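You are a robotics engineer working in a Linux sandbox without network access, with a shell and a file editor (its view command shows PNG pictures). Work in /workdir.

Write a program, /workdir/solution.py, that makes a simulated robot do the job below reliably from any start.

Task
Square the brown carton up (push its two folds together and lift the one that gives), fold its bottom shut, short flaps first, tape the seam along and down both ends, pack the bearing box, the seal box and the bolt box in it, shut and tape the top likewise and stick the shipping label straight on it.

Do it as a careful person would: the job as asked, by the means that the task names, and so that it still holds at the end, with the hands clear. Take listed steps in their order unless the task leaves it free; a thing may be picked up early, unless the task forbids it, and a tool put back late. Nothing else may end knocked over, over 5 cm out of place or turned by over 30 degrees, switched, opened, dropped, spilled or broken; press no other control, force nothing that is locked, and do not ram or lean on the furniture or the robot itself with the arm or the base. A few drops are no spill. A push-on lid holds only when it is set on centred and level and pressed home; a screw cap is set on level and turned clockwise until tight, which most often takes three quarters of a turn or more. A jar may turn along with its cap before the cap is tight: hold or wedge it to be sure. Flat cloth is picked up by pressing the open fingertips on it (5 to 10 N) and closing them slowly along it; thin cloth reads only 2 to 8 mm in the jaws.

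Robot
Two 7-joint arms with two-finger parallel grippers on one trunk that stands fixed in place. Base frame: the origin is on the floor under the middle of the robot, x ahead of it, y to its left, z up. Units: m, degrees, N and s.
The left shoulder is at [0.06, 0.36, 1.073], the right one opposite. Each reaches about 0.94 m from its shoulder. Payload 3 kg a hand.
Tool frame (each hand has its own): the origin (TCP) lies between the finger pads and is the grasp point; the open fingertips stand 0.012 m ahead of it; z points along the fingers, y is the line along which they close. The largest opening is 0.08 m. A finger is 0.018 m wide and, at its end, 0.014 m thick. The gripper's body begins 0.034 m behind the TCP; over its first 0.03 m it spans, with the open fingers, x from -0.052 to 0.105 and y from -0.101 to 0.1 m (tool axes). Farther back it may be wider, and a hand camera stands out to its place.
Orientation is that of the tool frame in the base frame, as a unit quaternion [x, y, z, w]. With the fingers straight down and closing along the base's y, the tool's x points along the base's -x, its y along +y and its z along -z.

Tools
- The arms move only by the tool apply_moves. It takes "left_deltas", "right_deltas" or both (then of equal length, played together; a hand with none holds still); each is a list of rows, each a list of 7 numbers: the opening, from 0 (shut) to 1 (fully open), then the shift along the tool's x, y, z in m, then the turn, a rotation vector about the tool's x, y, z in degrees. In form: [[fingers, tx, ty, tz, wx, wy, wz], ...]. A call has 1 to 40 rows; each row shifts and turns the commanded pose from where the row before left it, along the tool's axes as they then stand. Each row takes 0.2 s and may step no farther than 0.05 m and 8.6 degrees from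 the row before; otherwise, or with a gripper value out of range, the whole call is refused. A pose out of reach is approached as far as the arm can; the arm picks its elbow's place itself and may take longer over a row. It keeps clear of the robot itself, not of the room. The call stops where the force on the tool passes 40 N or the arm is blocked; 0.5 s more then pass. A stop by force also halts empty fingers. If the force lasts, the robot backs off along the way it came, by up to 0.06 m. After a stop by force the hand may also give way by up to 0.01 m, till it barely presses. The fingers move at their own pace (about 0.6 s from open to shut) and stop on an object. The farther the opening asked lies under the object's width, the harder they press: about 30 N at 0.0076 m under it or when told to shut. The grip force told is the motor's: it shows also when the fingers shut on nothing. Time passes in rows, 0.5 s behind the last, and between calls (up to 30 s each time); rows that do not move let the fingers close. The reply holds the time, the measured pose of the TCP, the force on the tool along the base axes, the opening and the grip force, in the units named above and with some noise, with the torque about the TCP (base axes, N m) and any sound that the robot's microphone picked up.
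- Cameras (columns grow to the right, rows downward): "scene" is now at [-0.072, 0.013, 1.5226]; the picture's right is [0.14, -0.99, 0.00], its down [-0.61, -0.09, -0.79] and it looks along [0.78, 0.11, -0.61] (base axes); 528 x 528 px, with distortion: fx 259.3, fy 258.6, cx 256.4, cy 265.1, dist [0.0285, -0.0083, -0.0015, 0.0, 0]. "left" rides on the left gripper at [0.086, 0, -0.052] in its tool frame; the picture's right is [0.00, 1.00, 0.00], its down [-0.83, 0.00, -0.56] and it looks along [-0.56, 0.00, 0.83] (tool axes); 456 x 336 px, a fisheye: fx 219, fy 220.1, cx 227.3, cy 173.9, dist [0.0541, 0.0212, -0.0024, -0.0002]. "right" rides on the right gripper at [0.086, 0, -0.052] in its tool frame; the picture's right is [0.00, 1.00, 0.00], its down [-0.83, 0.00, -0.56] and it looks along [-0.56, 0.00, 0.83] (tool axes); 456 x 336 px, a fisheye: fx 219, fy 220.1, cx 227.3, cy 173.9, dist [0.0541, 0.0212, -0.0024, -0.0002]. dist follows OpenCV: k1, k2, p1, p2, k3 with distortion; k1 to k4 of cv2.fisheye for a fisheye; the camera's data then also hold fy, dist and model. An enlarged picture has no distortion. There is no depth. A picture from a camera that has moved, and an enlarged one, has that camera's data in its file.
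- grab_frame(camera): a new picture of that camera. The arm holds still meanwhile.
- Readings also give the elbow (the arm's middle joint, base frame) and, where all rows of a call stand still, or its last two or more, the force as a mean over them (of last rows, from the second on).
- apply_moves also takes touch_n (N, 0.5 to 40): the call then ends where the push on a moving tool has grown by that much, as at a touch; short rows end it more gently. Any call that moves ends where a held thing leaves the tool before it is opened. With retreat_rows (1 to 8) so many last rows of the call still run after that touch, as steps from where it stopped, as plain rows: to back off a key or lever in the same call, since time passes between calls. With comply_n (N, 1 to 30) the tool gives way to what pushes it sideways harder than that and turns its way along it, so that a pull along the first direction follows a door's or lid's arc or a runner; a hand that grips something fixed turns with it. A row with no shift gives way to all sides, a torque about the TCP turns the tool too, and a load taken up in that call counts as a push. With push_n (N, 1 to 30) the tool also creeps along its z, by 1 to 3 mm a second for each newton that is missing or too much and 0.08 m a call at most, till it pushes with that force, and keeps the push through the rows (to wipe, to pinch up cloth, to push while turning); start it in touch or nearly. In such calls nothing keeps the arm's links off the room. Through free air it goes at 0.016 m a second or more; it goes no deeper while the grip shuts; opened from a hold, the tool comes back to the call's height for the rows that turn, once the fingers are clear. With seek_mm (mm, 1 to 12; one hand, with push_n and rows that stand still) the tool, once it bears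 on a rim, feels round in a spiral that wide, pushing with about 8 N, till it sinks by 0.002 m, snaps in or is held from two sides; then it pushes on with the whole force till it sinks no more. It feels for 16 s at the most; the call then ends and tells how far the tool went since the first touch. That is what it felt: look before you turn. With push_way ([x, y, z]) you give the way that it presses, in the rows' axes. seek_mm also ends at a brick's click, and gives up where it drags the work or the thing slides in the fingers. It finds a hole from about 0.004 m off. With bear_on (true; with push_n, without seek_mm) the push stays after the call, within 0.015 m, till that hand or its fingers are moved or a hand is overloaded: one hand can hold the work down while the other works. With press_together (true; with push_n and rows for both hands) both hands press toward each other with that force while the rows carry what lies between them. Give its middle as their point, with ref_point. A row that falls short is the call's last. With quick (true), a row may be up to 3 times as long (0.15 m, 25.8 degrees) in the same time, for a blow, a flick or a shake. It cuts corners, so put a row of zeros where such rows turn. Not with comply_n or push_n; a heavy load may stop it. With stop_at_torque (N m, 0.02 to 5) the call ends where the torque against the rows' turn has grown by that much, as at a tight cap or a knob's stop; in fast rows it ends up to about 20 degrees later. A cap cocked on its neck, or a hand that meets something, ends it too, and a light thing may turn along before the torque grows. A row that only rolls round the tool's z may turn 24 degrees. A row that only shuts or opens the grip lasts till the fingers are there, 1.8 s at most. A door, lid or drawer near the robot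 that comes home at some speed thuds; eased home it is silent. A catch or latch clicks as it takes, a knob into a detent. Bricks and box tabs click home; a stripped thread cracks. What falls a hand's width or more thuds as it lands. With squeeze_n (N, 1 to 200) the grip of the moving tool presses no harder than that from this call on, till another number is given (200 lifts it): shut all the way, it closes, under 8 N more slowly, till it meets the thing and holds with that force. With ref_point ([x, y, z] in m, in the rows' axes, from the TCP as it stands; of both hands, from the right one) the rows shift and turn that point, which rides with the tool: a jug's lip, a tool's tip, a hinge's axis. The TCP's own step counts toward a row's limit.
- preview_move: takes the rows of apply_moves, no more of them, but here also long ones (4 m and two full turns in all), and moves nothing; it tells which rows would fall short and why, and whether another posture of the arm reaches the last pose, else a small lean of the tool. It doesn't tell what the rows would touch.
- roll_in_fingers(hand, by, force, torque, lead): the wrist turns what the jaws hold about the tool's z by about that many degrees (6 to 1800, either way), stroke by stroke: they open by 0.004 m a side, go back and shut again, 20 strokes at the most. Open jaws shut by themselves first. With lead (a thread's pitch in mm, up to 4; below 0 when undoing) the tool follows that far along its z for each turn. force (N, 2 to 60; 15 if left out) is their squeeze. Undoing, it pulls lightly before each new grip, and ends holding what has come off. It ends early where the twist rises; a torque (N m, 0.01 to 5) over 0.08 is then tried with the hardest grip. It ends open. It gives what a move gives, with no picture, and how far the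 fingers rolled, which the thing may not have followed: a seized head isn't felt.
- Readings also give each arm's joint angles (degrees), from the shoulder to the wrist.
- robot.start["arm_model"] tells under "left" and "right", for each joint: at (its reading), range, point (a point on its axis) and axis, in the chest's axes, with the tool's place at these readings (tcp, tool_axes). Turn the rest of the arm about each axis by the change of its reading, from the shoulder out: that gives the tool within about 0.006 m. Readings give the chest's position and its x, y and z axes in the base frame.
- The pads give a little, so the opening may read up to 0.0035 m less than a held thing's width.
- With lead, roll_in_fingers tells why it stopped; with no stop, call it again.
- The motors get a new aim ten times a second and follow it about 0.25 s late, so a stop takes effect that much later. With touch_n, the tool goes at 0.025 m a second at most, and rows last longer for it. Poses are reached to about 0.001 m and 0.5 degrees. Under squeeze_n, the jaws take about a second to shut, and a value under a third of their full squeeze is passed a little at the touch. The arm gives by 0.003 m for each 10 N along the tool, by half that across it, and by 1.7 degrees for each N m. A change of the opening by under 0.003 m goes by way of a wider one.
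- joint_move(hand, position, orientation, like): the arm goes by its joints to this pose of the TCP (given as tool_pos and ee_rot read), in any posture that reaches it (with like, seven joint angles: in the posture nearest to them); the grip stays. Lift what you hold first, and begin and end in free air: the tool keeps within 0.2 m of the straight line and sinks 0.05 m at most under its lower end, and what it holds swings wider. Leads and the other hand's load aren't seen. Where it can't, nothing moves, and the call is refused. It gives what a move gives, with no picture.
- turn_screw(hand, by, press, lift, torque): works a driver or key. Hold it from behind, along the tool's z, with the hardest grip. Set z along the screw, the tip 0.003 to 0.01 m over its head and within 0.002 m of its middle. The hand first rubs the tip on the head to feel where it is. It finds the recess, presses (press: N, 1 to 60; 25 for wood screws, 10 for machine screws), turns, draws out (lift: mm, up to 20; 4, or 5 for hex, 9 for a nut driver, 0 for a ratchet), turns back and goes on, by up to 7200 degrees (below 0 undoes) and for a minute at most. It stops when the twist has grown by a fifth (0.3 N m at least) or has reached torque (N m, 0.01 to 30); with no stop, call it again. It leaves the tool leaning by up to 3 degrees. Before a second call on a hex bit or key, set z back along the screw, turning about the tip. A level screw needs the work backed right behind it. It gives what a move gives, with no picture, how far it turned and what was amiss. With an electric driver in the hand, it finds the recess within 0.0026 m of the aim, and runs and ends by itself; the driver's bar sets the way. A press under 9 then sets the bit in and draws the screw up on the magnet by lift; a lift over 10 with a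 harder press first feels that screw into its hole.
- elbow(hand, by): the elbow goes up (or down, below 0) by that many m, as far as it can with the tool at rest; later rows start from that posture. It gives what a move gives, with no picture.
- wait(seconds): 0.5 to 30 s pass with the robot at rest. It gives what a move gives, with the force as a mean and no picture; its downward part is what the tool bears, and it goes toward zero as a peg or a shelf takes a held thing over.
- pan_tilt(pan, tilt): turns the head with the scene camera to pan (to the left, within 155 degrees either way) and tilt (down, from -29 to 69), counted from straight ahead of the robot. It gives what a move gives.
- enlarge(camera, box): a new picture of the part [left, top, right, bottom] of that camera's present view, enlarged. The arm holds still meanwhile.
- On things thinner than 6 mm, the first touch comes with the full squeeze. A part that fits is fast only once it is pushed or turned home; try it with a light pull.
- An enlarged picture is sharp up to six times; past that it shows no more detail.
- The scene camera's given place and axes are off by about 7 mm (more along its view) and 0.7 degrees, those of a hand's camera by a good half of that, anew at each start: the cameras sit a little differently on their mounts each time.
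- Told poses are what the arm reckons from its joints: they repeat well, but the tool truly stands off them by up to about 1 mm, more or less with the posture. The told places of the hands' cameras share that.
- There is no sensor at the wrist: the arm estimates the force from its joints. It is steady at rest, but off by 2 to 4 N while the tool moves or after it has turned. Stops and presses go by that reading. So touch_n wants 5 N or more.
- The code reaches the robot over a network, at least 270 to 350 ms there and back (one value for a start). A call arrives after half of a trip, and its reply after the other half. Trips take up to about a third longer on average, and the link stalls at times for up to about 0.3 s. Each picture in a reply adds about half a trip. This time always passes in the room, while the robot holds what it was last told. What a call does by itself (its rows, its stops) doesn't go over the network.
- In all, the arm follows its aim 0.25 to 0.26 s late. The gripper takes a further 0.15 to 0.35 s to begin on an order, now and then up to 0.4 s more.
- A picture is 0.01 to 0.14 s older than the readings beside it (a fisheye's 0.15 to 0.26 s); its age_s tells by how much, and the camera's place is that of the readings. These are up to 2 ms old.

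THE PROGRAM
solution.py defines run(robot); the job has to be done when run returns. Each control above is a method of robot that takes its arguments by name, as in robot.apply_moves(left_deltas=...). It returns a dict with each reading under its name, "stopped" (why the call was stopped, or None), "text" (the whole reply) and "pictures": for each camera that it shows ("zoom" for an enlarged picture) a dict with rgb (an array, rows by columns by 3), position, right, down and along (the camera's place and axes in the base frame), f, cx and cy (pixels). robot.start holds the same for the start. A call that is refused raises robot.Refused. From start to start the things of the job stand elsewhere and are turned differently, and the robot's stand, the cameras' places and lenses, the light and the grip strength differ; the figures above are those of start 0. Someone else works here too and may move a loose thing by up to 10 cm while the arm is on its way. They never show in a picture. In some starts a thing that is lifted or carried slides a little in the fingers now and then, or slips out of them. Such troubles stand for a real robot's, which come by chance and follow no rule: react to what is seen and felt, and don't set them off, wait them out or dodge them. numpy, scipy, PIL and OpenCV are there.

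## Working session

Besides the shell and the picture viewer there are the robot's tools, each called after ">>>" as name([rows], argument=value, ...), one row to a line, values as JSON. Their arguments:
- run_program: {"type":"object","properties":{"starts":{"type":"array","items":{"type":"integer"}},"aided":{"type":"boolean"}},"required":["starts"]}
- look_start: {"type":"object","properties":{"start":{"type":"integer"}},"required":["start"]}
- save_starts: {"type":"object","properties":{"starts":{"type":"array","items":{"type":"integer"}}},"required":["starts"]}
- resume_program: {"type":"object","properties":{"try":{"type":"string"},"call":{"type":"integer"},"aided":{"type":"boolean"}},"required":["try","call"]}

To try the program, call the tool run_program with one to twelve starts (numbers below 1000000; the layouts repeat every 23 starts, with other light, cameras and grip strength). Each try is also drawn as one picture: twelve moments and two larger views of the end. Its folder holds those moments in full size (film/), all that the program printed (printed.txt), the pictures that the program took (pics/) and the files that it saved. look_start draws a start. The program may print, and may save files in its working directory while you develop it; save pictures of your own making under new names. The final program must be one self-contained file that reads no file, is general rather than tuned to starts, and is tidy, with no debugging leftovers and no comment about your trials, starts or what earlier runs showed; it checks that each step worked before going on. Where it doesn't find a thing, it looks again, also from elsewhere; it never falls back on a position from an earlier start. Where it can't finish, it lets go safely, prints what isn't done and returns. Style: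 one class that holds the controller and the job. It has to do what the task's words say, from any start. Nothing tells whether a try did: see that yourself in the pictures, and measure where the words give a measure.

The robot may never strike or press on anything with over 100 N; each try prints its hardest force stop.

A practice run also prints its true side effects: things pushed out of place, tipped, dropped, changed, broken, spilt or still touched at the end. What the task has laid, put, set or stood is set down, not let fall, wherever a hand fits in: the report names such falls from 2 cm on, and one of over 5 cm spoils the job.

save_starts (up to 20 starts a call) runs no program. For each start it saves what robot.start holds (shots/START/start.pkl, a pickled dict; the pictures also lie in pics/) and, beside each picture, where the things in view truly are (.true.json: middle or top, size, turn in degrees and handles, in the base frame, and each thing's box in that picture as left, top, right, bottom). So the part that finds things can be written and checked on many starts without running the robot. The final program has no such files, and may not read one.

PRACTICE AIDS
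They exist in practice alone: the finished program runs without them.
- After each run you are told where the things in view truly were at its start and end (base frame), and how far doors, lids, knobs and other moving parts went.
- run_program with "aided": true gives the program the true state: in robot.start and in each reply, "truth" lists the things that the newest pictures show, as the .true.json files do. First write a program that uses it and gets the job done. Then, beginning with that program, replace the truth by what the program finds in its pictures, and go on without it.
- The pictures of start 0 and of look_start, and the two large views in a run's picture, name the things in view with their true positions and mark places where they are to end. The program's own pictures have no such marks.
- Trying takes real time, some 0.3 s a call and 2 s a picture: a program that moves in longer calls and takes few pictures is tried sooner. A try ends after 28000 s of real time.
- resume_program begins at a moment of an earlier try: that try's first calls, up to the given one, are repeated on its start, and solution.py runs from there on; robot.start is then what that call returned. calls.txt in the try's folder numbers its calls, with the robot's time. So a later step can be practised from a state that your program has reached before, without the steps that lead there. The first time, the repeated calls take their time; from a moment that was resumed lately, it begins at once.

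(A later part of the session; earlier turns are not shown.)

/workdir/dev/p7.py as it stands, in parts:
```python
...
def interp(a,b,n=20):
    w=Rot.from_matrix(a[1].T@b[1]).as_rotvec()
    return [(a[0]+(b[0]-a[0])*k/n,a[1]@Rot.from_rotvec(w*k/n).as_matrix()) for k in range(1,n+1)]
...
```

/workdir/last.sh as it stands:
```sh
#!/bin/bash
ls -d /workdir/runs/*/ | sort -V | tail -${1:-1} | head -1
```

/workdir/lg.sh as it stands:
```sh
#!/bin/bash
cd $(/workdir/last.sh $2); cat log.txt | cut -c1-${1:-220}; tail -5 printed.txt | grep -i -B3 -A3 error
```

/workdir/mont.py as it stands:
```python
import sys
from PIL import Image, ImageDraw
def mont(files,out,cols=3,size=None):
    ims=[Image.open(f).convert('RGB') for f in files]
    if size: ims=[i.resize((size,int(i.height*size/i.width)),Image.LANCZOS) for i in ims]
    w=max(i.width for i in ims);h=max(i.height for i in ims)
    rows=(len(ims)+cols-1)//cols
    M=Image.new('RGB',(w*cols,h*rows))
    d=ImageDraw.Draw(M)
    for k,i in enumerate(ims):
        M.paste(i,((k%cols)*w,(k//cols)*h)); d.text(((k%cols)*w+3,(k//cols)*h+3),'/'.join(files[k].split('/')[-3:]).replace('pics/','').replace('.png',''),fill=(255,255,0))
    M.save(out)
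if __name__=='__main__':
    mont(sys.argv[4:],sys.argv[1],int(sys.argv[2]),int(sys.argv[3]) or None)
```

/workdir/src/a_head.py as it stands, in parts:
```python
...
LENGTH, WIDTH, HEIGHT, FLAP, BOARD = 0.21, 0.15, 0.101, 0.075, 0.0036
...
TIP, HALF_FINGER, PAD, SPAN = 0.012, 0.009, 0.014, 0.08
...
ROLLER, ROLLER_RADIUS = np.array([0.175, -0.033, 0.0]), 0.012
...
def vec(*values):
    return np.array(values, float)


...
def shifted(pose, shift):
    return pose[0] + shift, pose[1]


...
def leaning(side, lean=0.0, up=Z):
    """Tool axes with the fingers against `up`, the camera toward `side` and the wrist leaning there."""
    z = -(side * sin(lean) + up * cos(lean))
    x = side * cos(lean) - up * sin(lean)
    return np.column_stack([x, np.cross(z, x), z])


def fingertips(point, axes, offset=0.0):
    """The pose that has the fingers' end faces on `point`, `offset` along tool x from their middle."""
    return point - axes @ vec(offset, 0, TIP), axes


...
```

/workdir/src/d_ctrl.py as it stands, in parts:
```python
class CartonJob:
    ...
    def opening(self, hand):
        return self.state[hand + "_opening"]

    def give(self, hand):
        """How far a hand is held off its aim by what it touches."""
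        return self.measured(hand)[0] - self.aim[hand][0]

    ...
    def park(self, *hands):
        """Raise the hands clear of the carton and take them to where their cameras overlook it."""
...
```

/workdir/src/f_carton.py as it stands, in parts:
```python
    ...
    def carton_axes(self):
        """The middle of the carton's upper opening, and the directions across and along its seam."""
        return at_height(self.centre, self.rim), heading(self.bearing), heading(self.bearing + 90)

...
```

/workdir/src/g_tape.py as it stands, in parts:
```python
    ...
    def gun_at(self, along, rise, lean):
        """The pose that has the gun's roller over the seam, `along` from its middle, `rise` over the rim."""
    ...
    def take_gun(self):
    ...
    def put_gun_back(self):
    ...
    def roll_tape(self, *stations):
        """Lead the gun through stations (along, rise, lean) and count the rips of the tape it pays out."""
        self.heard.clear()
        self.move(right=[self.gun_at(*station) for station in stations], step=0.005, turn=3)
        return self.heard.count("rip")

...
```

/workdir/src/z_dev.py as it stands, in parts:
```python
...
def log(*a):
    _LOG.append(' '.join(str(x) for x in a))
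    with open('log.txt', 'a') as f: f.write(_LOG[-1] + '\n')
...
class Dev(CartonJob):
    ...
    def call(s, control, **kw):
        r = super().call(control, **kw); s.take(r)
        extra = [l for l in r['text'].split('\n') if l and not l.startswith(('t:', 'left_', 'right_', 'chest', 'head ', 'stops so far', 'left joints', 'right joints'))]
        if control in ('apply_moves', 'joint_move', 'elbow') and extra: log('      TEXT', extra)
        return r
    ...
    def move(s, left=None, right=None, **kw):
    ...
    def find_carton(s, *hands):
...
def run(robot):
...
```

```bash
cd /workdir; ./lg.sh 190 | grep -v park | tail -n +12
```

```text
  fold_long_flap:561   t196 | l [682 -20 979] e[ 0.2 -0.3  1.1] F[-3  7  4] o80 | r [ 668 -158 1013] e[-0.2 -0.6  0.8] F[-2  0  6] o48 w87.2[-0.1,0.1,66.5,65.8]
  fold_long_flap:562   t197 | l [682 -19 928] e[0.1 0.1 0.8] F[-2  7  7] o80 w87.5[-0.1,-0.1,89.3,89.3]
  fold_long_flap:564   t204 | l [682 -21 923] e[-0.2 -1.3  1.5] F[-3  5  8] o80 | r [ 688 -113  934] e[0.2 1.4 4.8] F[ 0  5 15] o48 w87.5[90.4,-0.1,95.0,94.3]
  fold_long_flap:566   t207 | l [ 698   16 1010] e[-0.1  1.  -0.3] F[-2  7  4] o80 w87.5[90.3,-0.1,90.0,90.0]
  fold_long_flap:567   t214 | l [677 -30 937] e[-0.6 -1.8  3.3] F[-5  3 12] o80 w87.5[90.3,85.6,90.0,90.0]
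  fold_long_flap:568   t216 | l [ 676  -32 1003] e[ 0.4  0.5 -0.8] F[-3  6  4] o80 w87.5[90.3,42.7,90.0,90.0]
  fold_long_flap:570   t220 | l [602 -11 998] e[ 0.1  0.7 -0.1] F[-1  3  3] o36 w87.5[90.3,42.7,90.0,90.0]
  fold_long_flap:572   t224 | l [594 -31 933] e[-0.2 -0.4  4.4] F[ 0  4 12] o36 w87.5[90.3,90.3,90.0,90.0]
  fold_long_flap:573   t225 | r [ 685 -169  988] e[-0.1 -0.5 -0.6] F[-1  2  6] o48 w87.5[90.3,90.3,90.0,90.0]
== 6 taping the bottom t=225.3
    stand [ 0.662 -0.065  0.   ] 65.22485943116808 z [0.816 0.917 0.816 0.917] shear 87.5 folds [90.1 90.1 89.8 89.8]
  look_at:916          jm right [ 10  26 -12  86   5  81  -3]
    gun [[0.665, -0.389, 0.769]] 10.0 0
    plan right [-31  29  34  97 -18  60  -1] margin 16 cpu 0.3
  take_gun:632         jm right [-29  28  32  97 -17  60  -1]
  take_gun:633         t238 | r [ 725 -378  829] e[0.7 0.3 0.4] F[0 3 2] o64 w87.5[90.1,90.1,89.8,89.8]
  take_gun:634         t240 | r [ 724 -378  769] e[-0.1  0.5  0.2] F[1 1 1] o64 w87.5[90.1,90.1,89.8,89.8]
  take_gun:635         t242 | r [ 724 -378  770] e[-0.6  0.4  0.6] F[0 1 2] o22 w87.5[90.1,90.1,89.8,89.8]
  take_gun:637         t245 | r [ 724 -379  869] e[-0.5 -0.   0.1] F[ 0  1 -3] o22 w87.5[90.1,90.1,89.8,89.8]
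  take_gun:638         t252 | r [ 740 -240 1080] e[-0.3  0.5 -0.2] F[-7 -1 -2] o22 w87.5[90.1,90.1,89.8,89.8]
    gun in hand: handle [0.0602 0.0003 0.0006] centre [-0.0329  0.0174  0.0009]
  tape_seam:664        t255 | r [ 910 -179  985] e[-0.4  0.9  1. ] F[-5  0 -5] o22 w87.5[90.2,90.2,89.9,89.9]
      TEXT ['heard: rip, rip']
  tape_seam:665        t259 | r [ 893 -173 1030] e[ 1.1 -1.7  0.9] F[-3 -4 -6] o22 w87.5[90.2,90.2,89.9,89.9]
      TEXT ['heard: rip, rip, rip, rip, rip']
      TEXT ['heard: rip']
  tape_seam:666        t271 | r [ 692  -80 1105] e[ 0.2 -0.7  1.7] F[-6 -2  6] o22 w87.5[90.3,90.3,90.0,90.0]
      TEXT ['heard: rip']
  tape_seam:668        t276 | l [696   9 955] e[ 0.2 -0.3 -1.3] F[-2  7  4] o36 w87.5[90.3,90.3,90.0,90.0]
  tape_seam:670        t278 | l [688  -8 934] e[0.7 1.3 7.5] F[-5 13 21] o80 w87.5[90.3,90.3,90.0,90.0]
      TEXT ['heard: rip, rip, rip, rip, rip']
  tape_seam:671        t286 | r [ 517    1 1098] e[-0.3 -0.8  1.1] F[-5  0  6] o22 w87.5[90.3,90.3,90.0,90.0]
      TEXT ['heard: rip']
  tape_seam:672        t295 | r [436  39 980] e[-0.9  0.5 -0.7] F[-10   1   1] o22 w87.5[90.3,90.3,90.0,90.0]
      TEXT ['heard: snap']
  tape_seam:674        t300 | r [ 438   39 1032] e[ 0.8 -0.2  0.4] F[-7 -2  1] o22 w87.5[90.3,90.3,90.0,90.0]
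  tape_seam:675        t302 | r [ 510    4 1172] e[ 0.3 -0.6  0.3] F[-6 -1  1] o22 w87.5[90.3,90.3,90.0,90.0]
  tape_seam:676        t304 | l [705  27 985] e[ 0.2 -0.5 -0.7] F[-2  6  4] o80 w87.5[90.3,90.3,90.0,90.0]
  put_gun_back:645     t315 | r [ 725 -379  789] e[ 0.6 -0.3  0.3] F[-1  1 -1] o22 w87.5[90.3,90.3,90.0,90.0]
  put_gun_back:646     t317 | r [ 725 -380  771] e[ 0.7 -0.9  0.2] F[-2  0  0] o22 w87.5[90.3,90.3,90.0,90.0]
  put_gun_back:647     t318 | r [ 725 -379  771] e[ 0.5 -0.4  0.1] F[0 3 0] o56 w87.5[90.3,90.3,90.0,90.0]
  put_gun_back:648     t320 | r [ 725 -380  968] e[ 0.6 -1.2 -0.7] F[-1  0  2] o56 w87.5[90.3,90.3,90.0,90.0]
== 7 turning the carton upright t=320.3
    stand [ 0.662  -0.0655  0.    ] 65.22485943116808 z [0.816 0.917 0.816 0.917] shear 87.5 folds [90.3 90.3 90.  90. ]
  turn_upright:491     jm left [  42   31  -46   87   69   88 -140]
  turn_upright:491     jm right [  49  -16  -41  138   54   25 -113]
  turn_upright:491     t336 | l [ 713   46 1107] e[ 0.1 -0.4  0.2] F[-3  8  4] o80 | r [ 610 -177 1107] e[0.1 0.1 0.8] F[-1  3  5] o80 w87.5[90.3,90.3,90.0,90.0]
  turn_upright:492     t339 | l [709  37 869] e[-0.1 -0.5  0.6] F[-3  7  6] o64 | r [ 614 -168  868] e[ 0.1 -0.1 -0.1] F[1 1 5] o64 w87.5[90.3,90.3,90.0,90.0]
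  turn_upright:493     t344 | l [659  52 868] e[-0.6  0.2  0.4] F[-2  6  5] o64 | r [ 660 -171  868] e[0.3 0.3 0.5] F[0 1 8] o64 w87.5[90.3,90.2,89.9,89.9]
  turn_upright:498     t347 | l [661  52 868] e[-0.7  1.   0.7] F[-2  2  4] o64 | r [ 660 -172  868] e[-1.3 -0.1  0.4] F[-5 -1  7] o64 w87.5[90.3,90.2,89.9,89.9]
  tip:466              t349 | l [662  33 867] e[0.6 4.9 0.1] F[-2 14  3] o64 | r [ 662 -153  868] e[ 0.6 -4.9  0.5] F[ -4 -10   6] o64 w87.5[90.2,90.2,89.9,89.9]
  tip:469              t354 | l [659  33 861] e[0.3 4.8 0.8] F[-1 15  5] o64 | r [ 659 -153  862] e[ 0.  -4.9  1.5] F[ 1 -6  5] o64 w87.5[90.2,90.2,89.9,89.9]
  tip:473              t355 | l [659  33 851] e[0.4 5.  0.7] F[-1 15  6] o64 | r [ 658 -153  852] e[-0.3 -4.6  1.7] F[ 1 -7 10] o64 w87.5[90.2,90.2,89.9,89.9]
  tip:474              t357 | l [657  51 851] e[-1.3 -0.4  0.9] F[-2  6  5] o64 | r [ 657 -171  851] e[-1.4  0.4  0.9] F[1 2 7] o64 w87.5[90.2,90.2,89.9,89.9]
  turn_upright:498     t362 | l [662  52 850] e[0.1 0.1 0.3] F[0 2 3] o64 | r [ 662 -172  850] e[ 0.5 -0.4  0.4] F[-4  0  7] o64 w87.5[90.2,90.2,89.9,89.9]
  tip:466              t364 | l [662  33 852] e[0.7 4.2 1.9] F[-3 14  4] o64 | r [ 664 -154  851] e[ 2.2 -5.9  0.9] F[ -1 -13   9] o64 w87.5[90.2,90.2,89.9,89.9]
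  tip:469              t369 | l [659  33 805] e[ 0.1  5.  -0.5] F[-3 13  6] o64 | r [ 659 -153  806] e[ 0.4 -4.8  0.2] F[ 2 -4  8] o64 w87.5[90.2,90.1,89.9,89.9]
  tip:473              t370 | l [659  33 797] e[0.2 4.5 1.2] F[-2 14 10] o63 | r [ 660 -154  797] e[ 1.3 -5.4  1.5] F[ 1 -7  7] o64 w87.5[90.2,90.1,89.9,89.9]
  tip:474              t372 | l [659  51 797] e[-0.1 -0.4  0.9] F[-3  6  6] o64 | r [ 658 -172  796] e[-0.2 -0.4  0.4] F[1 1 6] o64 w87.5[90.2,90.1,89.9,89.9]
== 8 spreading the top flaps t=371.7
    stand [ 0.6595 -0.06    0.    ] 89.42706130231653 z [0.843 0.742 0.843 0.742] shear 87.5 folds [ 0.1 -0.5  0.3  0. ]
  spread_long_fl:589   jm left [ 15  18   6 102  15  56 -78]
  spread_long_fl:589   jm right [ -5  13  16 110  14  56 -87]
  spread_long_fl:589   t390 | l [ 660   -2 1033] e[-0.4 -0.3 -0.4] F[-3  7  4] o80 | r [ 659 -118 1033] e[ 0.1 -0.  -0.3] F[1 1 5] o80 w87.5[0.1,-0.5,0.3,0.0]
  spread_long_fl:590   t392 | l [660  -2 912] e[-0.2 -0.5  0.7] F[-3  7  4] o64 | r [ 659 -118  912] e[0.1 0.1 0.8] F[0 0 6] o64 w87.5[0.1,-0.5,0.3,0.0]
  spread_long_fl:591   t396 | l [661  64 870] e[0.6 0.7 3.1] F[-6  7 10] o64 | r [ 659 -184  870] e[ 0.5 -0.7  3. ] F[ 0  0 11] o64 w87.5[-78.2,-78.1,0.3,0.0]
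  spread_long_fl:592   t398 | l [660  28 929] e[-0.4 -0.1 -0. ] F[-3  7  3] o64 | r [ 658 -149  929] e[-0.2 -0.4 -0.2] F[-2  0  7] o64 w87.5[-38.5,-38.4,0.3,0.0]
== 9 packing the bearing box t=397.5
    stand [ 0.6585 -0.06    0.    ] 89.42706130231653 z [0.843 0.742 0.843 0.742] shear 87.5 folds [-38.5 -38.4   0.3   0. ]
  stand_aside:399      t409 | r [ 536 -374 1094] e[ 0.6  0.6 -0. ] F[1 2 3] o80 w87.5[-38.5,-38.4,0.3,0.0]
  look_at:916          jm left [14 26 -9 80  5 86  5]
    boxes {'bear': ([0.65, 0.34, 0.752], -93.0, 0), 'seal': ([0.66, 0.24, 0.75], -86.0, 0), 'bolt': ([0.91, 0.175, 0.757], -93.0, 0)} feeder [0.841, 0.335, 0.777]
    plan left [ 11  15  -3 114 -30  57 -67] margin 25 cpu 0.2
  pack_box:786         jm left [ 12  15  -4 114 -30  57 -67]
  pack_box:787         t418 | l [650 341 805] e[-0.1  0.6 -0.2] F[-3  7  3] o76 w87.5[-38.5,-38.4,0.3,0.0]
  pack_box:788         t419 | l [650 340 765] e[ 0.   0.5 -0.1] F[-5  7  4] o76 w87.5[-38.5,-38.4,0.3,0.0]
  pack_box:789         t422 | l [650 341 765] e[-0.1  0.7 -0.1] F[-4  7  4] o56 w87.5[-38.5,-38.4,0.3,0.0]
  pack_box:791         t423 | l [650 340 785] e[-0.5  0.1 -0.3] F[-3  7  0] o56 w87.5[-38.5,-38.4,0.3,0.0]
  pack_box:792         t427 | l [659 -51 979] e[0.  0.9 0.5] F[-3  6  1] o56 w87.5[-38.5,-38.4,0.3,0.0]
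  pack_box:793         t431 | l [658 -51 781] e[-0.3  0.7  0.4] F[-4  6  3] o56 w87.5[-38.5,-38.4,0.3,0.0]
      TEXT ['the left forearm leant on something, up to 13 N']
  pack_box:794         t432 | l [660 -53 773] e[ 1.  -0.7  4.3] F[-4  6  0] o56 w87.5[-38.5,-38.4,0.3,0.0]
      TEXT ['the left forearm leant on something, up to 13 N']
  pack_box:795         t434 | l [660 -52 773] e[ 0.9 -0.3  4. ] F[-4  6  3] o68 w87.5[-38.5,-38.4,0.3,0.0]
      TEXT ['the left forearm leant on something, up to 10 N']
  pack_box:796         t437 | l [658 -52 979] e[-0.1  0.4  0.7] F[-4  6  2] o68 w87.5[-38.4,-38.3,0.3,0.1]
== 10 packing the seal box t=437.1
    stand [ 0.658 -0.06   0.   ] 89.42706130231653 z [0.843 0.742 0.843 0.742] shear 87.5 folds [-38.4 -38.3   0.3   0.1]
  stand_aside:399      t449 | r [ 536 -374 1093] e[ 0.9  1.  -0.2] F[1 0 4] o80 w87.5[-38.4,-38.3,0.3,0.1]
  look_at:916          jm left [15 26 -9 81  5 86  5]
    boxes {'bear': ([0.66, -0.053, 0.756], -90.0, 0), 'seal': ([0.66, 0.24, 0.75], -86.0, 0), 'bolt': ([0.91, 0.175, 0.757], -93.0, 0)} feeder [0.841, 0.335, 0.777]
    plan left [ 20  22  -3 103 -25  67 -57] margin 25 cpu 0.1
  pack_box:786         jm left [ 18  22  -1 103 -26  68 -56]
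  pack_box:787         t456 | l [659 246 802] e[-0.3 -0.3  0.6] F[-3  6  2] o72 w87.5[-38.4,-38.3,0.3,0.1]
  pack_box:788         t458 | l [659 246 761] e[-0.2  0.3  0.2] F[-4  7  3] o72 w87.5[-38.4,-38.3,0.3,0.1]
  pack_box:789         t460 | l [659 246 761] e[-0.4  0.3 -0.1] F[-4  7  3] o50 w87.5[-38.4,-38.3,0.3,0.1]
  pack_box:791         t461 | l [660 246 781] e[-0.1  0.2  0.3] F[-3  6  2] o50 w87.5[-38.4,-38.3,0.3,0.1]
  pack_box:792         t465 | l [658 -45 978] e[-0.4  0.5 -0.1] F[-3  7  2] o50 w87.5[-38.4,-38.3,0.3,0.1]
  pack_box:793         t468 | l [658 -46 801] e[ 0.3 -0.1  0.5] F[-3  6  2] o50 w87.5[-38.4,-38.3,0.3,0.1]
  pack_box:794         t470 | l [658 -46 789] e[-0.1  0.1  0.3] F[-4  6  4] o50 w87.5[-38.4,-38.3,0.3,0.1]
  pack_box:795         t471 | l [658 -46 789] e[-0.1  0.1  0.4] F[-3  6  4] o64 w87.5[-38.4,-38.3,0.3,0.1]
  pack_box:796         t474 | l [658 -46 978] e[-0.  -0.  -0.1] F[-4  5  1] o64 w87.5[-38.4,-38.3,0.3,-0.0]
== 11 packing the bolt box t=474.4
    stand [ 0.658 -0.06   0.   ] 89.42706130231653 z [0.843 0.742 0.843 0.742] shear 87.5 folds [-38.4 -38.3   0.3  -0. ]
  stand_aside:399      t487 | r [ 536 -374 1093] e[ 0.6  0.5 -0.2] F[0 1 4] o80 w87.5[-38.4,-38.3,0.3,-0.0]
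  look_at:916          jm left [13 26 -7 81  5 86  6]
    boxes {'bear': ([0.66, -0.053, 0.756], -90.0, 0), 'seal': ([0.658, -0.052, 0.778], -91.0, 0), 'bolt': ([0.91, 0.175, 0.757], -93.0, 0)} feeder [0.841, 0.335, 0.777]
    plan left [  13   58    1   57   -1   35 -179] margin 22 cpu 0.1
  drag_box:763         jm left [  12   58    2   57   -3   36 -179]
  drag_box:764         t497 | l [911 159 801] e[ 0.1 -0.7  0.4] F[-4  9  5] o20 w87.5[-38.4,-38.3,0.3,-0.0]
  drag_box:765         t504 | l [808 157 786] e[ 0.3 -0.2  2.3] F[ 1  7 10] o20 w87.5[-38.4,-38.3,0.3,-0.0]
  drag_box:766         t505 | l [807 157 796] e[-0.5 -0.3 -0.1] F[-3  9  4] o20 w87.5[-38.4,-38.3,0.3,-0.0]
  drag_box:767         t507 | l [808 157 946] e[-0.3 -0.4  0.1] F[-4  9  3] o20 w87.5[-38.4,-38.3,0.3,-0.0]
  look_at:916          jm left [ 27  28 -25  81  12  86   1]
    boxes {'bear': ([0.66, -0.053, 0.756], -90.0, 0), 'seal': ([0.658, -0.052, 0.778], -91.0, 0), 'bolt': ([0.829, 0.17, 0.757], -115.0, 0)} feeder [0.841, 0.335, 0.777]
    plan left [ 24  54 -12  52  -6  73 -97] margin 25 cpu 0.2
  pack_box:786         jm left [ 24  54 -12  52  -6  73 -97]
  pack_box:787         t518 | l [829 170 808] e[ 0.1 -0.1  0.2] F[-3  8  5] o65 w87.5[-38.4,-38.3,0.3,-0.0]
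      TEXT ['the left forearm leant on something, up to 4 N']
  pack_box:788         t520 | l [829 170 769] e[-0.1 -0.4  0.7] F[-5  7  4] o65 w87.5[-38.4,-46.3,0.3,-0.0]
      TEXT ['the left forearm leant on something, up to 4 N']
  pack_box:789         t522 | l [829 169 769] e[-0.3 -0.6  0.6] F[-5  7  4] o45 w87.5[-38.4,-46.4,0.3,-0.0]
  pack_box:791         t523 | l [829 169 788] e[-0.1 -0.6 -0.2] F[-5  7  1] o45 w87.5[-38.4,-38.4,0.3,-0.0]
  pack_box:792         t527 | l [659 -52 979] e[ 0.5 -0.4  0.5] F[-4  7  1] o45 w87.5[-38.4,-38.4,0.3,-0.0]
  pack_box:793         t530 | l [658 -53 827] e[ 0.3 -0.6 -0.5] F[-3  6  2] o45 w87.5[-38.4,-38.4,0.3,-0.0]
  pack_box:794         t532 | l [658 -53 816] e[ 0.4 -0.6  0.3] F[-3  6  4] o45 w87.5[-38.4,-38.4,0.3,-0.0]
  pack_box:795         t533 | l [658 -53 815] e[ 0.3 -0.6 -0.5] F[-3  6  4] o57 w87.5[-38.4,-38.4,0.3,-0.0]
  pack_box:796         t536 | l [658 -53 978] e[-0.2 -0.6 -0.2] F[-3  6  3] o57 w87.5[-38.4,-38.4,0.3,-0.0]
== 12 raising the top flaps t=535.8
    stand [ 0.6565 -0.0675  0.    ] 88.8542371618249 z [0.843 0.742 0.843 0.742] shear 87.5 folds [-38.4 -38.4   0.3  -0. ]
  raise_long_fla:603   jm left [  8  14   5 108  16  57 -87]
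  raise_long_fla:603   jm right [-14  10  14 112  14  58 -96]
  raise_long_fla:603   t550 | l [ 659   88 1034] e[-0.2 -0.9  0.3] F[-3  7  5] o80 | r [ 654 -224 1034] e[0.3 0.5 0. ] F[ 1 -1  6] o80 w87.5[-38.4,-38.4,0.3,-0.0]
  raise_long_fla:604   t552 | l [660  89 901] e[ 0.3 -0.7  0. ] F[-3  6  3] o64 | r [ 653 -224  901] e[-0.6  0.3  0.4] F[2 0 8] o64 w87.5[-38.4,-38.4,0.3,-0.0]
  raise_long_fla:605   t555 | l [659  53 901] e[ 0.1 -1.   0.3] F[-3  5  4] o64 | r [ 654 -189  902] e[-0.1  0.3  0.9] F[0 1 6] o64 w87.5[-14.4,-16.4,0.3,-0.0]
== 13 folding the short top flaps t=555.3
    stand [ 0.6565 -0.0685  0.    ] 88.8542371618249 z [0.843 0.742 0.843 0.742] shear 87.5 folds [-14.4 -16.4   0.3  -0. ]
  turn_to:515          jm right [  -5   18   28  102  -10   62 -153]
  turn_to:516          t569 | r [ 655 -145  904] e[-0.2  0.4  0.4] F[2 2 6] o48 w87.5[-14.4,-16.4,0.3,-0.0]
  turn_to:517          t571 | r [ 655 -145  904] e[-0.2  0.1  0.6] F[2 0 7] o3 w87.5[-0.2,-16.4,0.3,-0.0]
  turn_to:518          t575 | r [583 -59 904] e[-0.4  0.7 -0.3] F[ 1 -1  4] o3 w87.5[-0.8,-16.4,0.3,-0.0]
  turn_to:520          t576 | r [583 -59 905] e[0.  0.6 0.2] F[-1  3  4] o40 w87.5[-13.3,-16.4,0.3,-0.0]
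    stand [ 0.6605 -0.059   0.    ] 0.572938697683476 z [0.843 0.742 0.843 0.742] shear 87.5 folds [-13.3 -16.4   0.3  -0. ]
  fold_short_fla:535   jm left [  3  14   4 111  46  60 -19]
  fold_short_fla:535   jm right [ -5  15  -1 108  43  70 -27]
  fold_short_fla:535   t588 | l [ 659   93 1034] e[-0.2 -0.4  0.3] F[ 1  0 -2] o80 | r [ 662 -211 1034] e[-0.1 -0.4  0.4] F[-3 -1  5] o80 w87.5[-13.3,-16.4,0.3,-0.0]
  fold_short_fla:536   t590 | l [660  93 898] e[ 0.7  0.1 -0.3] F[1 0 0] o0 | r [ 662 -211  899] e[ 0.1 -0.4  0.1] F[-1  1  4] o0 w87.5[-13.3,-16.4,0.3,-0.0]
  fold_short_fla:537   t595 | l [660  12 848] e[ 0.3 -2.7  3. ] F[ 1 -3  6] o0 | r [ 661 -130  849] e[-0.1  2.6  3.5] F[-1  4  9] o0 w87.5[-28.0,-16.4,105.0,107.9]
  fold_short_fla:539   t611 | l [660  53 906] e[ 0.3  0.  -0.4] F[ 0 -1  0] o0 | r [ 661 -171  906] e[-0.3  0.2  0. ] F[-4  1  4] o0 w87.5[-22.9,-16.5,63.0,65.1]
== 14 folding the long top flaps t=611.1
    stand [ 0.6603 -0.0621  0.    ] 0.5729386976834737 z [0.843 0.742 0.843] shear 87.5 folds [-22.9 -16.5  63.   65.1]
  turn_to:515          jm right [ 42  12 -13 110   3  59 -63]
  turn_to:516          t625 | r [583 -64 904] e[-0.3 -0.6  1. ] F[-1  1  9] o48 w87.5[-49.6,-16.5,63.0,65.1]
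  turn_to:517          t627 | r [584 -63 904] e[ 0.3 -0.3  1. ] F[-2  2  9] o0 w87.5[-50.3,-16.6,63.0,65.0]
  turn_to:518          t631 | r [ 627 -130  906] e[-0.2  0.1  1. ] F[-2  2 10] o0 w87.5[-49.4,-16.6,62.9,65.0]
  turn_to:520          t633 | r [ 628 -129  907] e[0.2 0.4 2.5] F[2 3 8] o40 w87.5[-48.2,-16.6,62.9,65.0]
    stand [ 0.7272 -0.0778  0.    ] 31.944752776203416 z [0.843 0.742 0.843] shear 87.5 folds [-22.9 -16.7  62.9  65. ]
  turn_to:515          jm right [ 15  19   8  98  -3  63 -98]
  turn_to:516          t646 | r [ 662 -120  905] e[-0.  -1.6  1.5] F[ 1 -1 11] o48 w87.5[-49.9,-16.7,62.9,64.9]
  turn_to:517          t648 | r [ 662 -119  905] e[-0.4 -0.9  1.1] F[-1  0  9] o0 w87.5[-49.9,-16.7,62.9,64.9]
  turn_to:518          t652 | r [ 627 -130  904] e[-0.4 -0.6 -0.3] F[2 1 8] o0 w87.5[-22.8,-16.8,62.9,64.9]
  turn_to:520          t654 | r [ 627 -130  904] e[-0.4 -0.5 -0.2] F[1 0 7] o40 w87.5[-22.8,-16.8,62.9,64.9]
    stand [ 0.6783 -0.1065  0.    ] 29.38901146632034 z [0.843 0.742 0.843] shear 87.5 folds [-22.8 -16.8  62.9  64.9]
  turn_to:515          jm right [ 15  10   7 112  -1  58 -97]
  turn_to:516          t666 | r [ 612 -144  904] e[0.4 0.4 0.1] F[2 1 6] o48 w87.5[-22.8,-16.8,62.9,64.9]
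  turn_to:517          t667 | r [ 612 -144  903] e[ 0.3  0.2 -0.1] F[3 1 6] o0 w87.5[-22.8,-16.8,62.9,64.9]
  turn_to:518          t671 | r [ 628 -130  904] e[ 0.6 -0.5 -1. ] F[0 0 6] o0 w87.5[-22.8,-16.8,62.9,64.9]
  turn_to:520          t673 | r [ 628 -130  904] e[ 0.5 -0.5 -1. ] F[ 1 -1  7] o40 w87.5[-22.8,-16.8,62.9,64.9]
    stand [ 0.6783 -0.1065  0.    ] 29.38901146632034 z [0.843 0.742 0.843] shear 87.5 folds [-22.8 -16.8  62.9  64.9]
  turn_to:515          jm right [ 15  10   7 112  -1  58 -97]
  turn_to:516          t684 | r [ 611 -144  903] e[-0.2 -0.  -0.9] F[1 1 7] o48 w87.5[-22.8,-16.8,62.9,64.9]
  turn_to:517          t686 | r [ 611 -144  903] e[-0.2 -0.  -0.8] F[0 1 6] o0 w87.5[-22.8,-16.8,62.9,64.9]
  turn_to:518          t690 | r [ 628 -130  904] e[ 0.2 -0.3 -0.5] F[1 1 7] o0 w87.5[-22.8,-16.8,62.9,64.9]
  turn_to:520          t691 | r [ 628 -130  904] e[ 0.3 -0.2 -0.4] F[2 1 7] o40 w87.5[-22.8,-16.8,62.9,64.9]
FAILED the carton does not slide round {'left': array([ 15,  -1,  11, 118,   6,  56, -37]), 'right': array([  10,   24,   12,  113,   -8,   44, -128])}
```

```bash
cd /workdir
cat > exp/x4.py <<'P'
def x4(s):
    both = s.aim["left"]
    s.find_carton("right"); s.take_gun()
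    top, across, along = s.carton_axes(); wall = LENGTH / 2 + BOARD + ROLLER_RADIUS
    s.move(left=shifted(both,-Z*0.002))
    def R(*k):
        n=s.roll_tape(k); g=s.give('right'); log('ST',np.round(vec(*k[:2])*1000,1),k[2],'rips',n,'snap' if 'snap' in s.heard else '','give',np.round(vec(g@along,g[2])*1000,1),'o',s.opening('right'))
    s.move(right=[s.gun_at(-wall - 0.025, 0.03, 25), s.gun_at(-wall - 0.015, -0.07, 40)])
    for d in (-0.002,0.001,0.004,0.006): R(-wall+d,-0.07,40)
    for z in np.arange(-0.064,0.001,0.006): R(-wall+0.006,z,40)
    R(-0.113,0.009,35); R(-0.105,0.012,30)
    for a in np.arange(-0.099,0.001,0.006): R(a,0.012,np.interp(a,[-0.105,-0.06,0],[30,10,0]))
    far = fingertips(top + across * 0.062 + Z * (BOARD - 0.009), leaning(across, 35), HALF_FINGER)
    s.move(left=[shifted(both, Z * 0.025 + along * 0.02), shifted(both, Z * 0.05 + along * 0.03 + across * 0.12), shifted(far, across * 0.13 + Z * 0.1), shifted(far, across * 0.02 + Z * 0.03)])
    s.move(left=far, step=0.008, jaws=1.0)
    for a in np.arange(0.004,0.107,0.006): R(a,0.012,np.interp(a,[0,0.1],[0,-30]))
    R(0.111,0.011,-40); R(wall+0.004,0.008,-50); R(wall+0.004,-0.004,-60)
    for d in (0.002,0.005,0.008,0.010,0.012): R(wall-d,-0.004,-60)
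    for z in np.arange(-0.01,-0.071,-0.006): R(wall-0.012,z,-60)
    for l in (-55,-50,-46,-42,-38): R(wall-0.008,-0.06,l)
    R(wall+0.04,-0.04,-40)
    s.move(right=[s.gun_at(wall + 0.05, 0.03, -40), s.gun_at(0.08, 0.1, -40)])
    s.move(left=shifted(far, across * 0.04 + Z * 0.06)); s.put_gun_back(); s.park()
    s.call('enlarge',camera='scene',box=[250,260,350,360]); s.call('enlarge',camera='left',box=[130,40,330,240]); s.call('enlarge',camera='right',box=[130,40,330,240])
EXPERIMENT={6:x4}
P
./build.py --from 51 6 --to 6 --nosave --exp exp/x4.py; sed -n 1,60p dev/dry.py | grep -n -i -E "ball|gap" | cut -c1-260; grep -n -i "ball" dev/kin.py | cut -c1-300
```

```text
resume 051_start9 call ['89', '225.3', 's', 'apply_moves']
21:def balls(arm,q):
34:    def reset(s): s.st=dict(lm=999,rm=999,lj=0,rj=0,lq4=999,rq4=999,ely=0,gap=9,err=0,lq6=999,rq6=999)
42:        a,b=[balls(ARM[h],s.q[h]) for h in HS]
43:        st['gap']=min(st['gap'],(np.linalg.norm(a[:,None,:3]-b[None,:,:3],axis=2)-a[:,None,3]-b[None,:,3]).min())
45:        t=s.st; o=f"{tag:14s} marg L{t['lm']:.0f}(j{t['lj']}) R{t['rm']:.0f}(j{t['rj']}) q4 {t['lq4']:.0f}/{t['rq4']:.0f} q6 {t['lq6']:.0f}/{t['rq6']:.0f} ely {t['ely']:.2f} gap {t['gap']*1000:.0f} err {t['err']*1000:.0f} | "+' '.join(str(np.round(s.q[h]).a
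```

>>> resume_program(try="051_start9", call=89, aided=true)

```text
start 9: the program ran to its end; ended at 405 s after 108 calls; force stops 0; side effects: none; picture: runs/052_start9/film.png
truly, at the start (base frame, m): bearing box middle [0.65, 0.34, 0.752], turned -93.0 degrees; brown carton inside top [0.685, 0.06, 0.818], turned -90.0 degrees; seal box middle [0.66, 0.24, 0.75], turned -86.0 degrees; bolt box middle [0.91, 0.175, 0.757], turned -93.0 degrees; shipping label middle [0.815, 0.335, 0.815], turned -90.0 degrees; brown carton back bottom flap middle [0.641, -0.09, 0.751], turned to 0.0 degrees (shut 90.0, open 0.0); brown carton right bottom flap middle [0.645, -0.12, 0.744], turned to -0.0 degrees (shut 90.0, open 0.0); brown carton front bottom flap middle [0.641, 0.06, 0.742], turned to 0.0 degrees (shut 90.0, open 0.0); brown carton left bottom flap middle [0.645, 0.09, 0.748], turned to 0.0 degrees (shut 90.0, open 0.0); brown carton back wall middle [0.73, -0.09, 0.751], turned to 178.0 degrees (shut 90.0, open 0.0); brown carton left wall middle [0.73, 0.09, 0.748], turned to 2.0 degrees (shut 90.0, open 0.0); brown carton back top flap middle [0.819, -0.09, 0.751], turned to 0.0 degrees (shut 90.0, open 0.0); brown carton front top flap middle [0.819, 0.06, 0.742], turned to 0.0 degrees (shut 90.0, open 0.0); brown carton left top flap middle [0.815, 0.09, 0.748], turned to 0.0 degrees (shut 90.0, open 0.0); blue tape gun middle [0.754, -0.356, 0.769], turned 10.0 degrees
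truly, at the end (base frame, m): brown carton middle [0.636, -0.137, 0.866], turned -24.0 degrees; bearing box middle [0.65, 0.34, 0.752], turned -93.0 degrees; brown carton inside top [0.667, -0.067, 0.911], turned -24.0 degrees; seal box middle [0.66, 0.24, 0.75], turned -86.0 degrees; bolt box middle [0.91, 0.175, 0.757], turned -93.0 degrees; shipping label middle [0.815, 0.335, 0.815], turned -90.0 degrees; brown carton front bottom flap middle [0.652, -0.102, 0.917], turned to 89.7 degrees (shut 90.0, open 0.0); brown carton left bottom flap middle [0.603, -0.037, 0.913], turned to 89.7 degrees (shut 90.0, open 0.0); brown carton back bottom flap middle [0.68, -0.03, 0.917], turned to 89.9 degrees (shut 90.0, open 0.0); brown carton left wall middle [0.568, -0.023, 0.866], turned to 91.1 degrees (shut 90.0, open 0.0); brown carton right bottom flap middle [0.728, -0.094, 0.913], turned to 89.7 degrees (shut 90.0, open 0.0); brown carton back wall middle [0.696, 0.005, 0.866], turned to 88.9 degrees (shut 90.0, open 0.0); brown carton right wall middle [0.764, -0.109, 0.866], turned to 91.1 degrees (shut 90.0, open 0.0); brown carton front top flap middle [0.636, -0.136, 0.778], turned to 1.1 degrees (shut 90.0, open 0.0); brown carton left top flap middle [0.568, -0.023, 0.782], turned to 0.0 degrees (shut 90.0, open 0.0); brown carton right top flap middle [0.764, -0.109, 0.782], turned to 0.0 degrees (shut 90.0, open 0.0)
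truly, parts that move: brown carton back bottom flap turns from 90 (shut) to 0 (open) degrees: 0 at the start, -0.1 to 90.4 on the way, 89.9 at the end; brown carton right bottom flap turns from 90 (shut) to 0 (open) degrees: -0 at the start, -0 to 94.3 on the way, 89.7 at the end; brown carton front bottom flap turns from 90 (shut) to 0 (open) degrees: 0 at the start, -0.1 to 90.4 on the way, 89.7 at the end; brown carton left bottom flap turns from 90 (shut) to 0 (open) degrees: 0 at the start, 0 to 95 on the way, 89.7 at the end; brown carton back wall turns from 90 (shut) to 0 (open) degrees: 178 at the start, 88.9 to 178 on the way, 88.9 at the end; brown carton left wall turns from 90 (shut) to 0 (open) degrees: 2 at the start, 2 to 91.1 on the way, 91.1 at the end; brown carton back top flap turns from 90 (shut) to 0 (open) degrees: 0 at the start, -0.3 to 0 on the way, -0.3 at the end; brown carton front top flap turns from 90 (shut) to 0 (open) degrees: 0 at the start, 0 to 4.9 on the way, 1.1 at the end
```

```bash
cd /workdir; ./lg.sh 120 | grep -E "^ST|FAIL|rror|stopped" | sed 's/  */ /g'; sed -n 21,30p dev/dry.py | cut -c1-250; d=$(./last.sh); ls $d/pics/*.png | tail -3; python3 mont.py /tmp/a.png 3 560 $(ls $d/pics/*.png | tail -3)
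```

```text
ST [-122.6 -70. ] 40 rips 0 give [-0.4 0.7] o 0.022
ST [-119.6 -70. ] 40 rips 0 give [-1.2 0.5] o 0.022
ST [-116.6 -70. ] 40 rips 0 give [-2.6 1.7] o 0.022
ST [-114.6 -70. ] 40 rips 0 give [-2.9 1.4] o 0.0223
ST [-114.6 -64. ] 40 rips 0 give [-2.3 0.9] o 0.0223
ST [-114.6 -58. ] 40 rips 0 give [-2.5 1.1] o 0.0223
ST [-114.6 -52. ] 40 rips 0 give [-2.3 0.6] o 0.0223
ST [-114.6 -46. ] 40 rips 0 give [-2.3 0.7] o 0.0223
ST [-114.6 -40. ] 40 rips 1 give [-1.7 1.1] o 0.0223
ST [-114.6 -34. ] 40 rips 0 give [-1.6 0.7] o 0.0223
ST [-114.6 -28. ] 40 rips 1 give [-1.7 0.7] o 0.0223
ST [-114.6 -22. ] 40 rips 0 give [-2. 1.1] o 0.0223
ST [-114.6 -16. ] 40 rips 0 give [-2. 0.7] o 0.0223
ST [-114.6 -10. ] 40 rips 1 give [-2.2 0.6] o 0.0223
ST [-114.6 -4. ] 40 rips 0 give [-2.3 0.6] o 0.0223
ST [-113. 9.] 35 rips 1 give [-1.4 0.9] o 0.0223
ST [-105. 12.] 30 rips 0 give [-3.8 2.2] o 0.0226
ST [-99. 12.] 27.333333333333336 rips 0 give [-4.4 4. ] o 0.0229
ST [-93. 12.] 24.666666666666668 rips 0 give [-4.8 5.4] o 0.0238
ST [-87. 12.] 22.0 rips 0 give [-4.2 6.7] o 0.0244
ST [-81. 12.] 19.33333333333333 rips 0 give [-4.4 7.1] o 0.0249
ST [-75. 12.] 16.66666666666666 rips 0 give [-4.8 6.8] o 0.0255
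ST [-69. 12.] 13.999999999999993 rips 0 give [-5.2 6.4] o 0.0258
ST [-63. 12.] 11.333333333333321 rips 0 give [-5.1 4.7] o 0.0267
ST [-57. 12.] 9.499999999999995 rips 0 give [-5.2 4.6] o 0.0273
ST [-51. 12.] 8.499999999999993 rips 0 give [-5.5 5.2] o 0.0278
ST [-45. 12.] 7.499999999999993 rips 0 give [-6.3 4.8] o 0.0284
ST [-39. 12.] 6.499999999999992 rips 0 give [-6.5 4.7] o 0.0296
ST [-33. 12.] 5.499999999999991 rips 0 give [-6.3 3.5] o 0.0302
ST [-27. 12.] 4.49999999999999 rips 0 give [-5.7 2.6] o 0.0313
ST [-21. 12.] 3.4999999999999885 rips 0 give [-5.7 2.1] o 0.0319
ST [-15. 12.] 2.4999999999999876 rips 0 give [0.1 8.3] o 0.0313
ST [-9. 12.] 1.4999999999999876 rips 0 give [-0.5 6.6] o 0.031
ST [-3. 12.] 0.4999999999999858 rips 0 give [-0.5 5.8] o 0.031
ST [ 4. 12.] -1.2 rips 0 give [0.5 4.6] o 0.0304
ST [10. 12.] -3.0 rips 0 give [-0.3 5.1] o 0.0273
ST [16. 12.] -4.8 rips 0 snap give [0.4 2.9] o 0.022
ST [22. 12.] -6.6000000000000005 rips 0 give [-0.5 2.9] o 0.022
ST [28. 12.] -8.4 rips 0 give [-0.9 3. ] o 0.022
ST [34. 12.] -10.200000000000001 rips 0 give [-0.5 3. ] o 0.022
ST [40. 12.] -12.000000000000002 rips 0 give [-0.3 2.9] o 0.022
ST [46. 12.] -13.799999999999999 rips 0 give [-0.7 3. ] o 0.022
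ST [52. 12.] -15.600000000000001 rips 0 give [-0.5 2.7] o 0.022
ST [58. 12.] -17.4 rips 0 give [-0.7 2.4] o 0.022
ST [64. 12.] -19.2 rips 0 give [-0.7 2.8] o 0.022
ST [70. 12.] -21.000000000000004 rips 0 give [-1.2 2.5] o 0.022
ST [76. 12.] -22.800000000000004 rips 0 give [-0.5 2.6] o 0.022
ST [82. 12.] -24.6 rips 0 give [0.2 2.6] o 0.022
ST [88. 12.] -26.400000000000002 rips 0 give [-0.7 2.3] o 0.022
ST [94. 12.] -28.2 rips 0 give [-0.6 2.1] o 0.022
ST [100. 12.] -30.0 rips 0 give [-0.1 2. ] o 0.022
ST [106. 12.] -30.0 rips 0 give [0. 0.5] o 0.022
ST [111. 11.] -40 rips 0 give [-0.8 -0.5] o 0.022
ST [124.6 8. ] -50 rips 0 give [ 0.1 -0.3] o 0.022
ST [124.6 -4. ] -60 rips 0 give [-0.8 -0.4] o 0.022
ST [118.6 -4. ] -60 rips 0 give [0.8 0. ] o 0.022
ST [115.6 -4. ] -60 rips 0 give [1.7 0. ] o 0.022
ST [112.6 -4. ] -60 rips 0 give [ 2. -0.8] o 0.0223
ST [110.6 -4. ] -60 rips 0 give [ 1.8 -0.3] o 0.0226
ST [108.6 -4. ] -60 rips 0 give [ 1.5 -0.6] o 0.0229
ST [108.6 -10. ] -60 rips 0 give [ 1.2 -0.7] o 0.0229
ST [108.6 -16. ] -60 rips 0 give [1.5 0. ] o 0.0229
ST [108.6 -22. ] -60 rips 0 give [ 1.8 -0.1] o 0.0229
ST [108.6 -28. ] -60 rips 0 give [ 1.5 -0.3] o 0.0229
ST [108.6 -34. ] -60 rips 0 give [ 1.3 -0.8] o 0.0229
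ST [108.6 -40. ] -60 rips 0 give [ 1.7 -0.8] o 0.0229
ST [108.6 -46. ] -60 rips 0 give [ 1.6 -0.5] o 0.0229
ST [108.6 -52. ] -60 rips 0 give [ 1.5 -0.1] o 0.0232
ST [108.6 -58. ] -60 rips 0 give [1.4 0. ] o 0.0232
ST [108.6 -64. ] -60 rips 0 give [ 1.6 -0.3] o 0.0232
ST [108.6 -70. ] -60 rips 0 give [ 1.4 -0.2] o 0.0232
ST [112.6 -60. ] -55 rips 0 give [-0.4 -0.2] o 0.0232
ST [112.6 -60. ] -50 rips 0 give [-0.7 -0.4] o 0.0232
ST [112.6 -60. ] -46 rips 0 give [-0.3 -0. ] o 0.0229
ST [112.6 -60. ] -42 rips 0 give [1.8 0.7] o 0.0229
ST [112.6 -60. ] -38 rips 0 give [2.5 1.1] o 0.0229
ST [160.6 -40. ] -40 rips 0 give [-0.5 -0.5] o 0.0229
def balls(arm,q):
    p,R,P,Ax=arm.fk(q,True); out=[]
    seg=lambda a,b,r,n:[(*(a+(b-a)*k/(n-1)),r) for k in range(n)]
    out+=seg(P[0],P[2],0.07,4)+seg(P[3],P[4],0.065,7)+[(*P[3],0.09),(*P[6],0.055)]+seg(p-R[:,2]*0.13,p-R[:,2]*0.25,0.05,3)
    out+=seg(p+R@[0,-0.075,-0.065],p+R@[0,0.075,-0.065],0.033,5)+[(*(p+R@[0.09,0,-0.068]),0.024),(*(p+R@[-0.04,0,-0.064]),0.022)]
    return np.array(out)
class Refused(Exception): pass
class Dry:
    Refused=Refused; held=0.022
    def __init__(s,q=None,start=9):
/workdir/runs/052_start9//pics/236_zoom.png
/workdir/runs/052_start9//pics/237_zoom.png
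/workdir/runs/052_start9//pics/238_zoom.png
```

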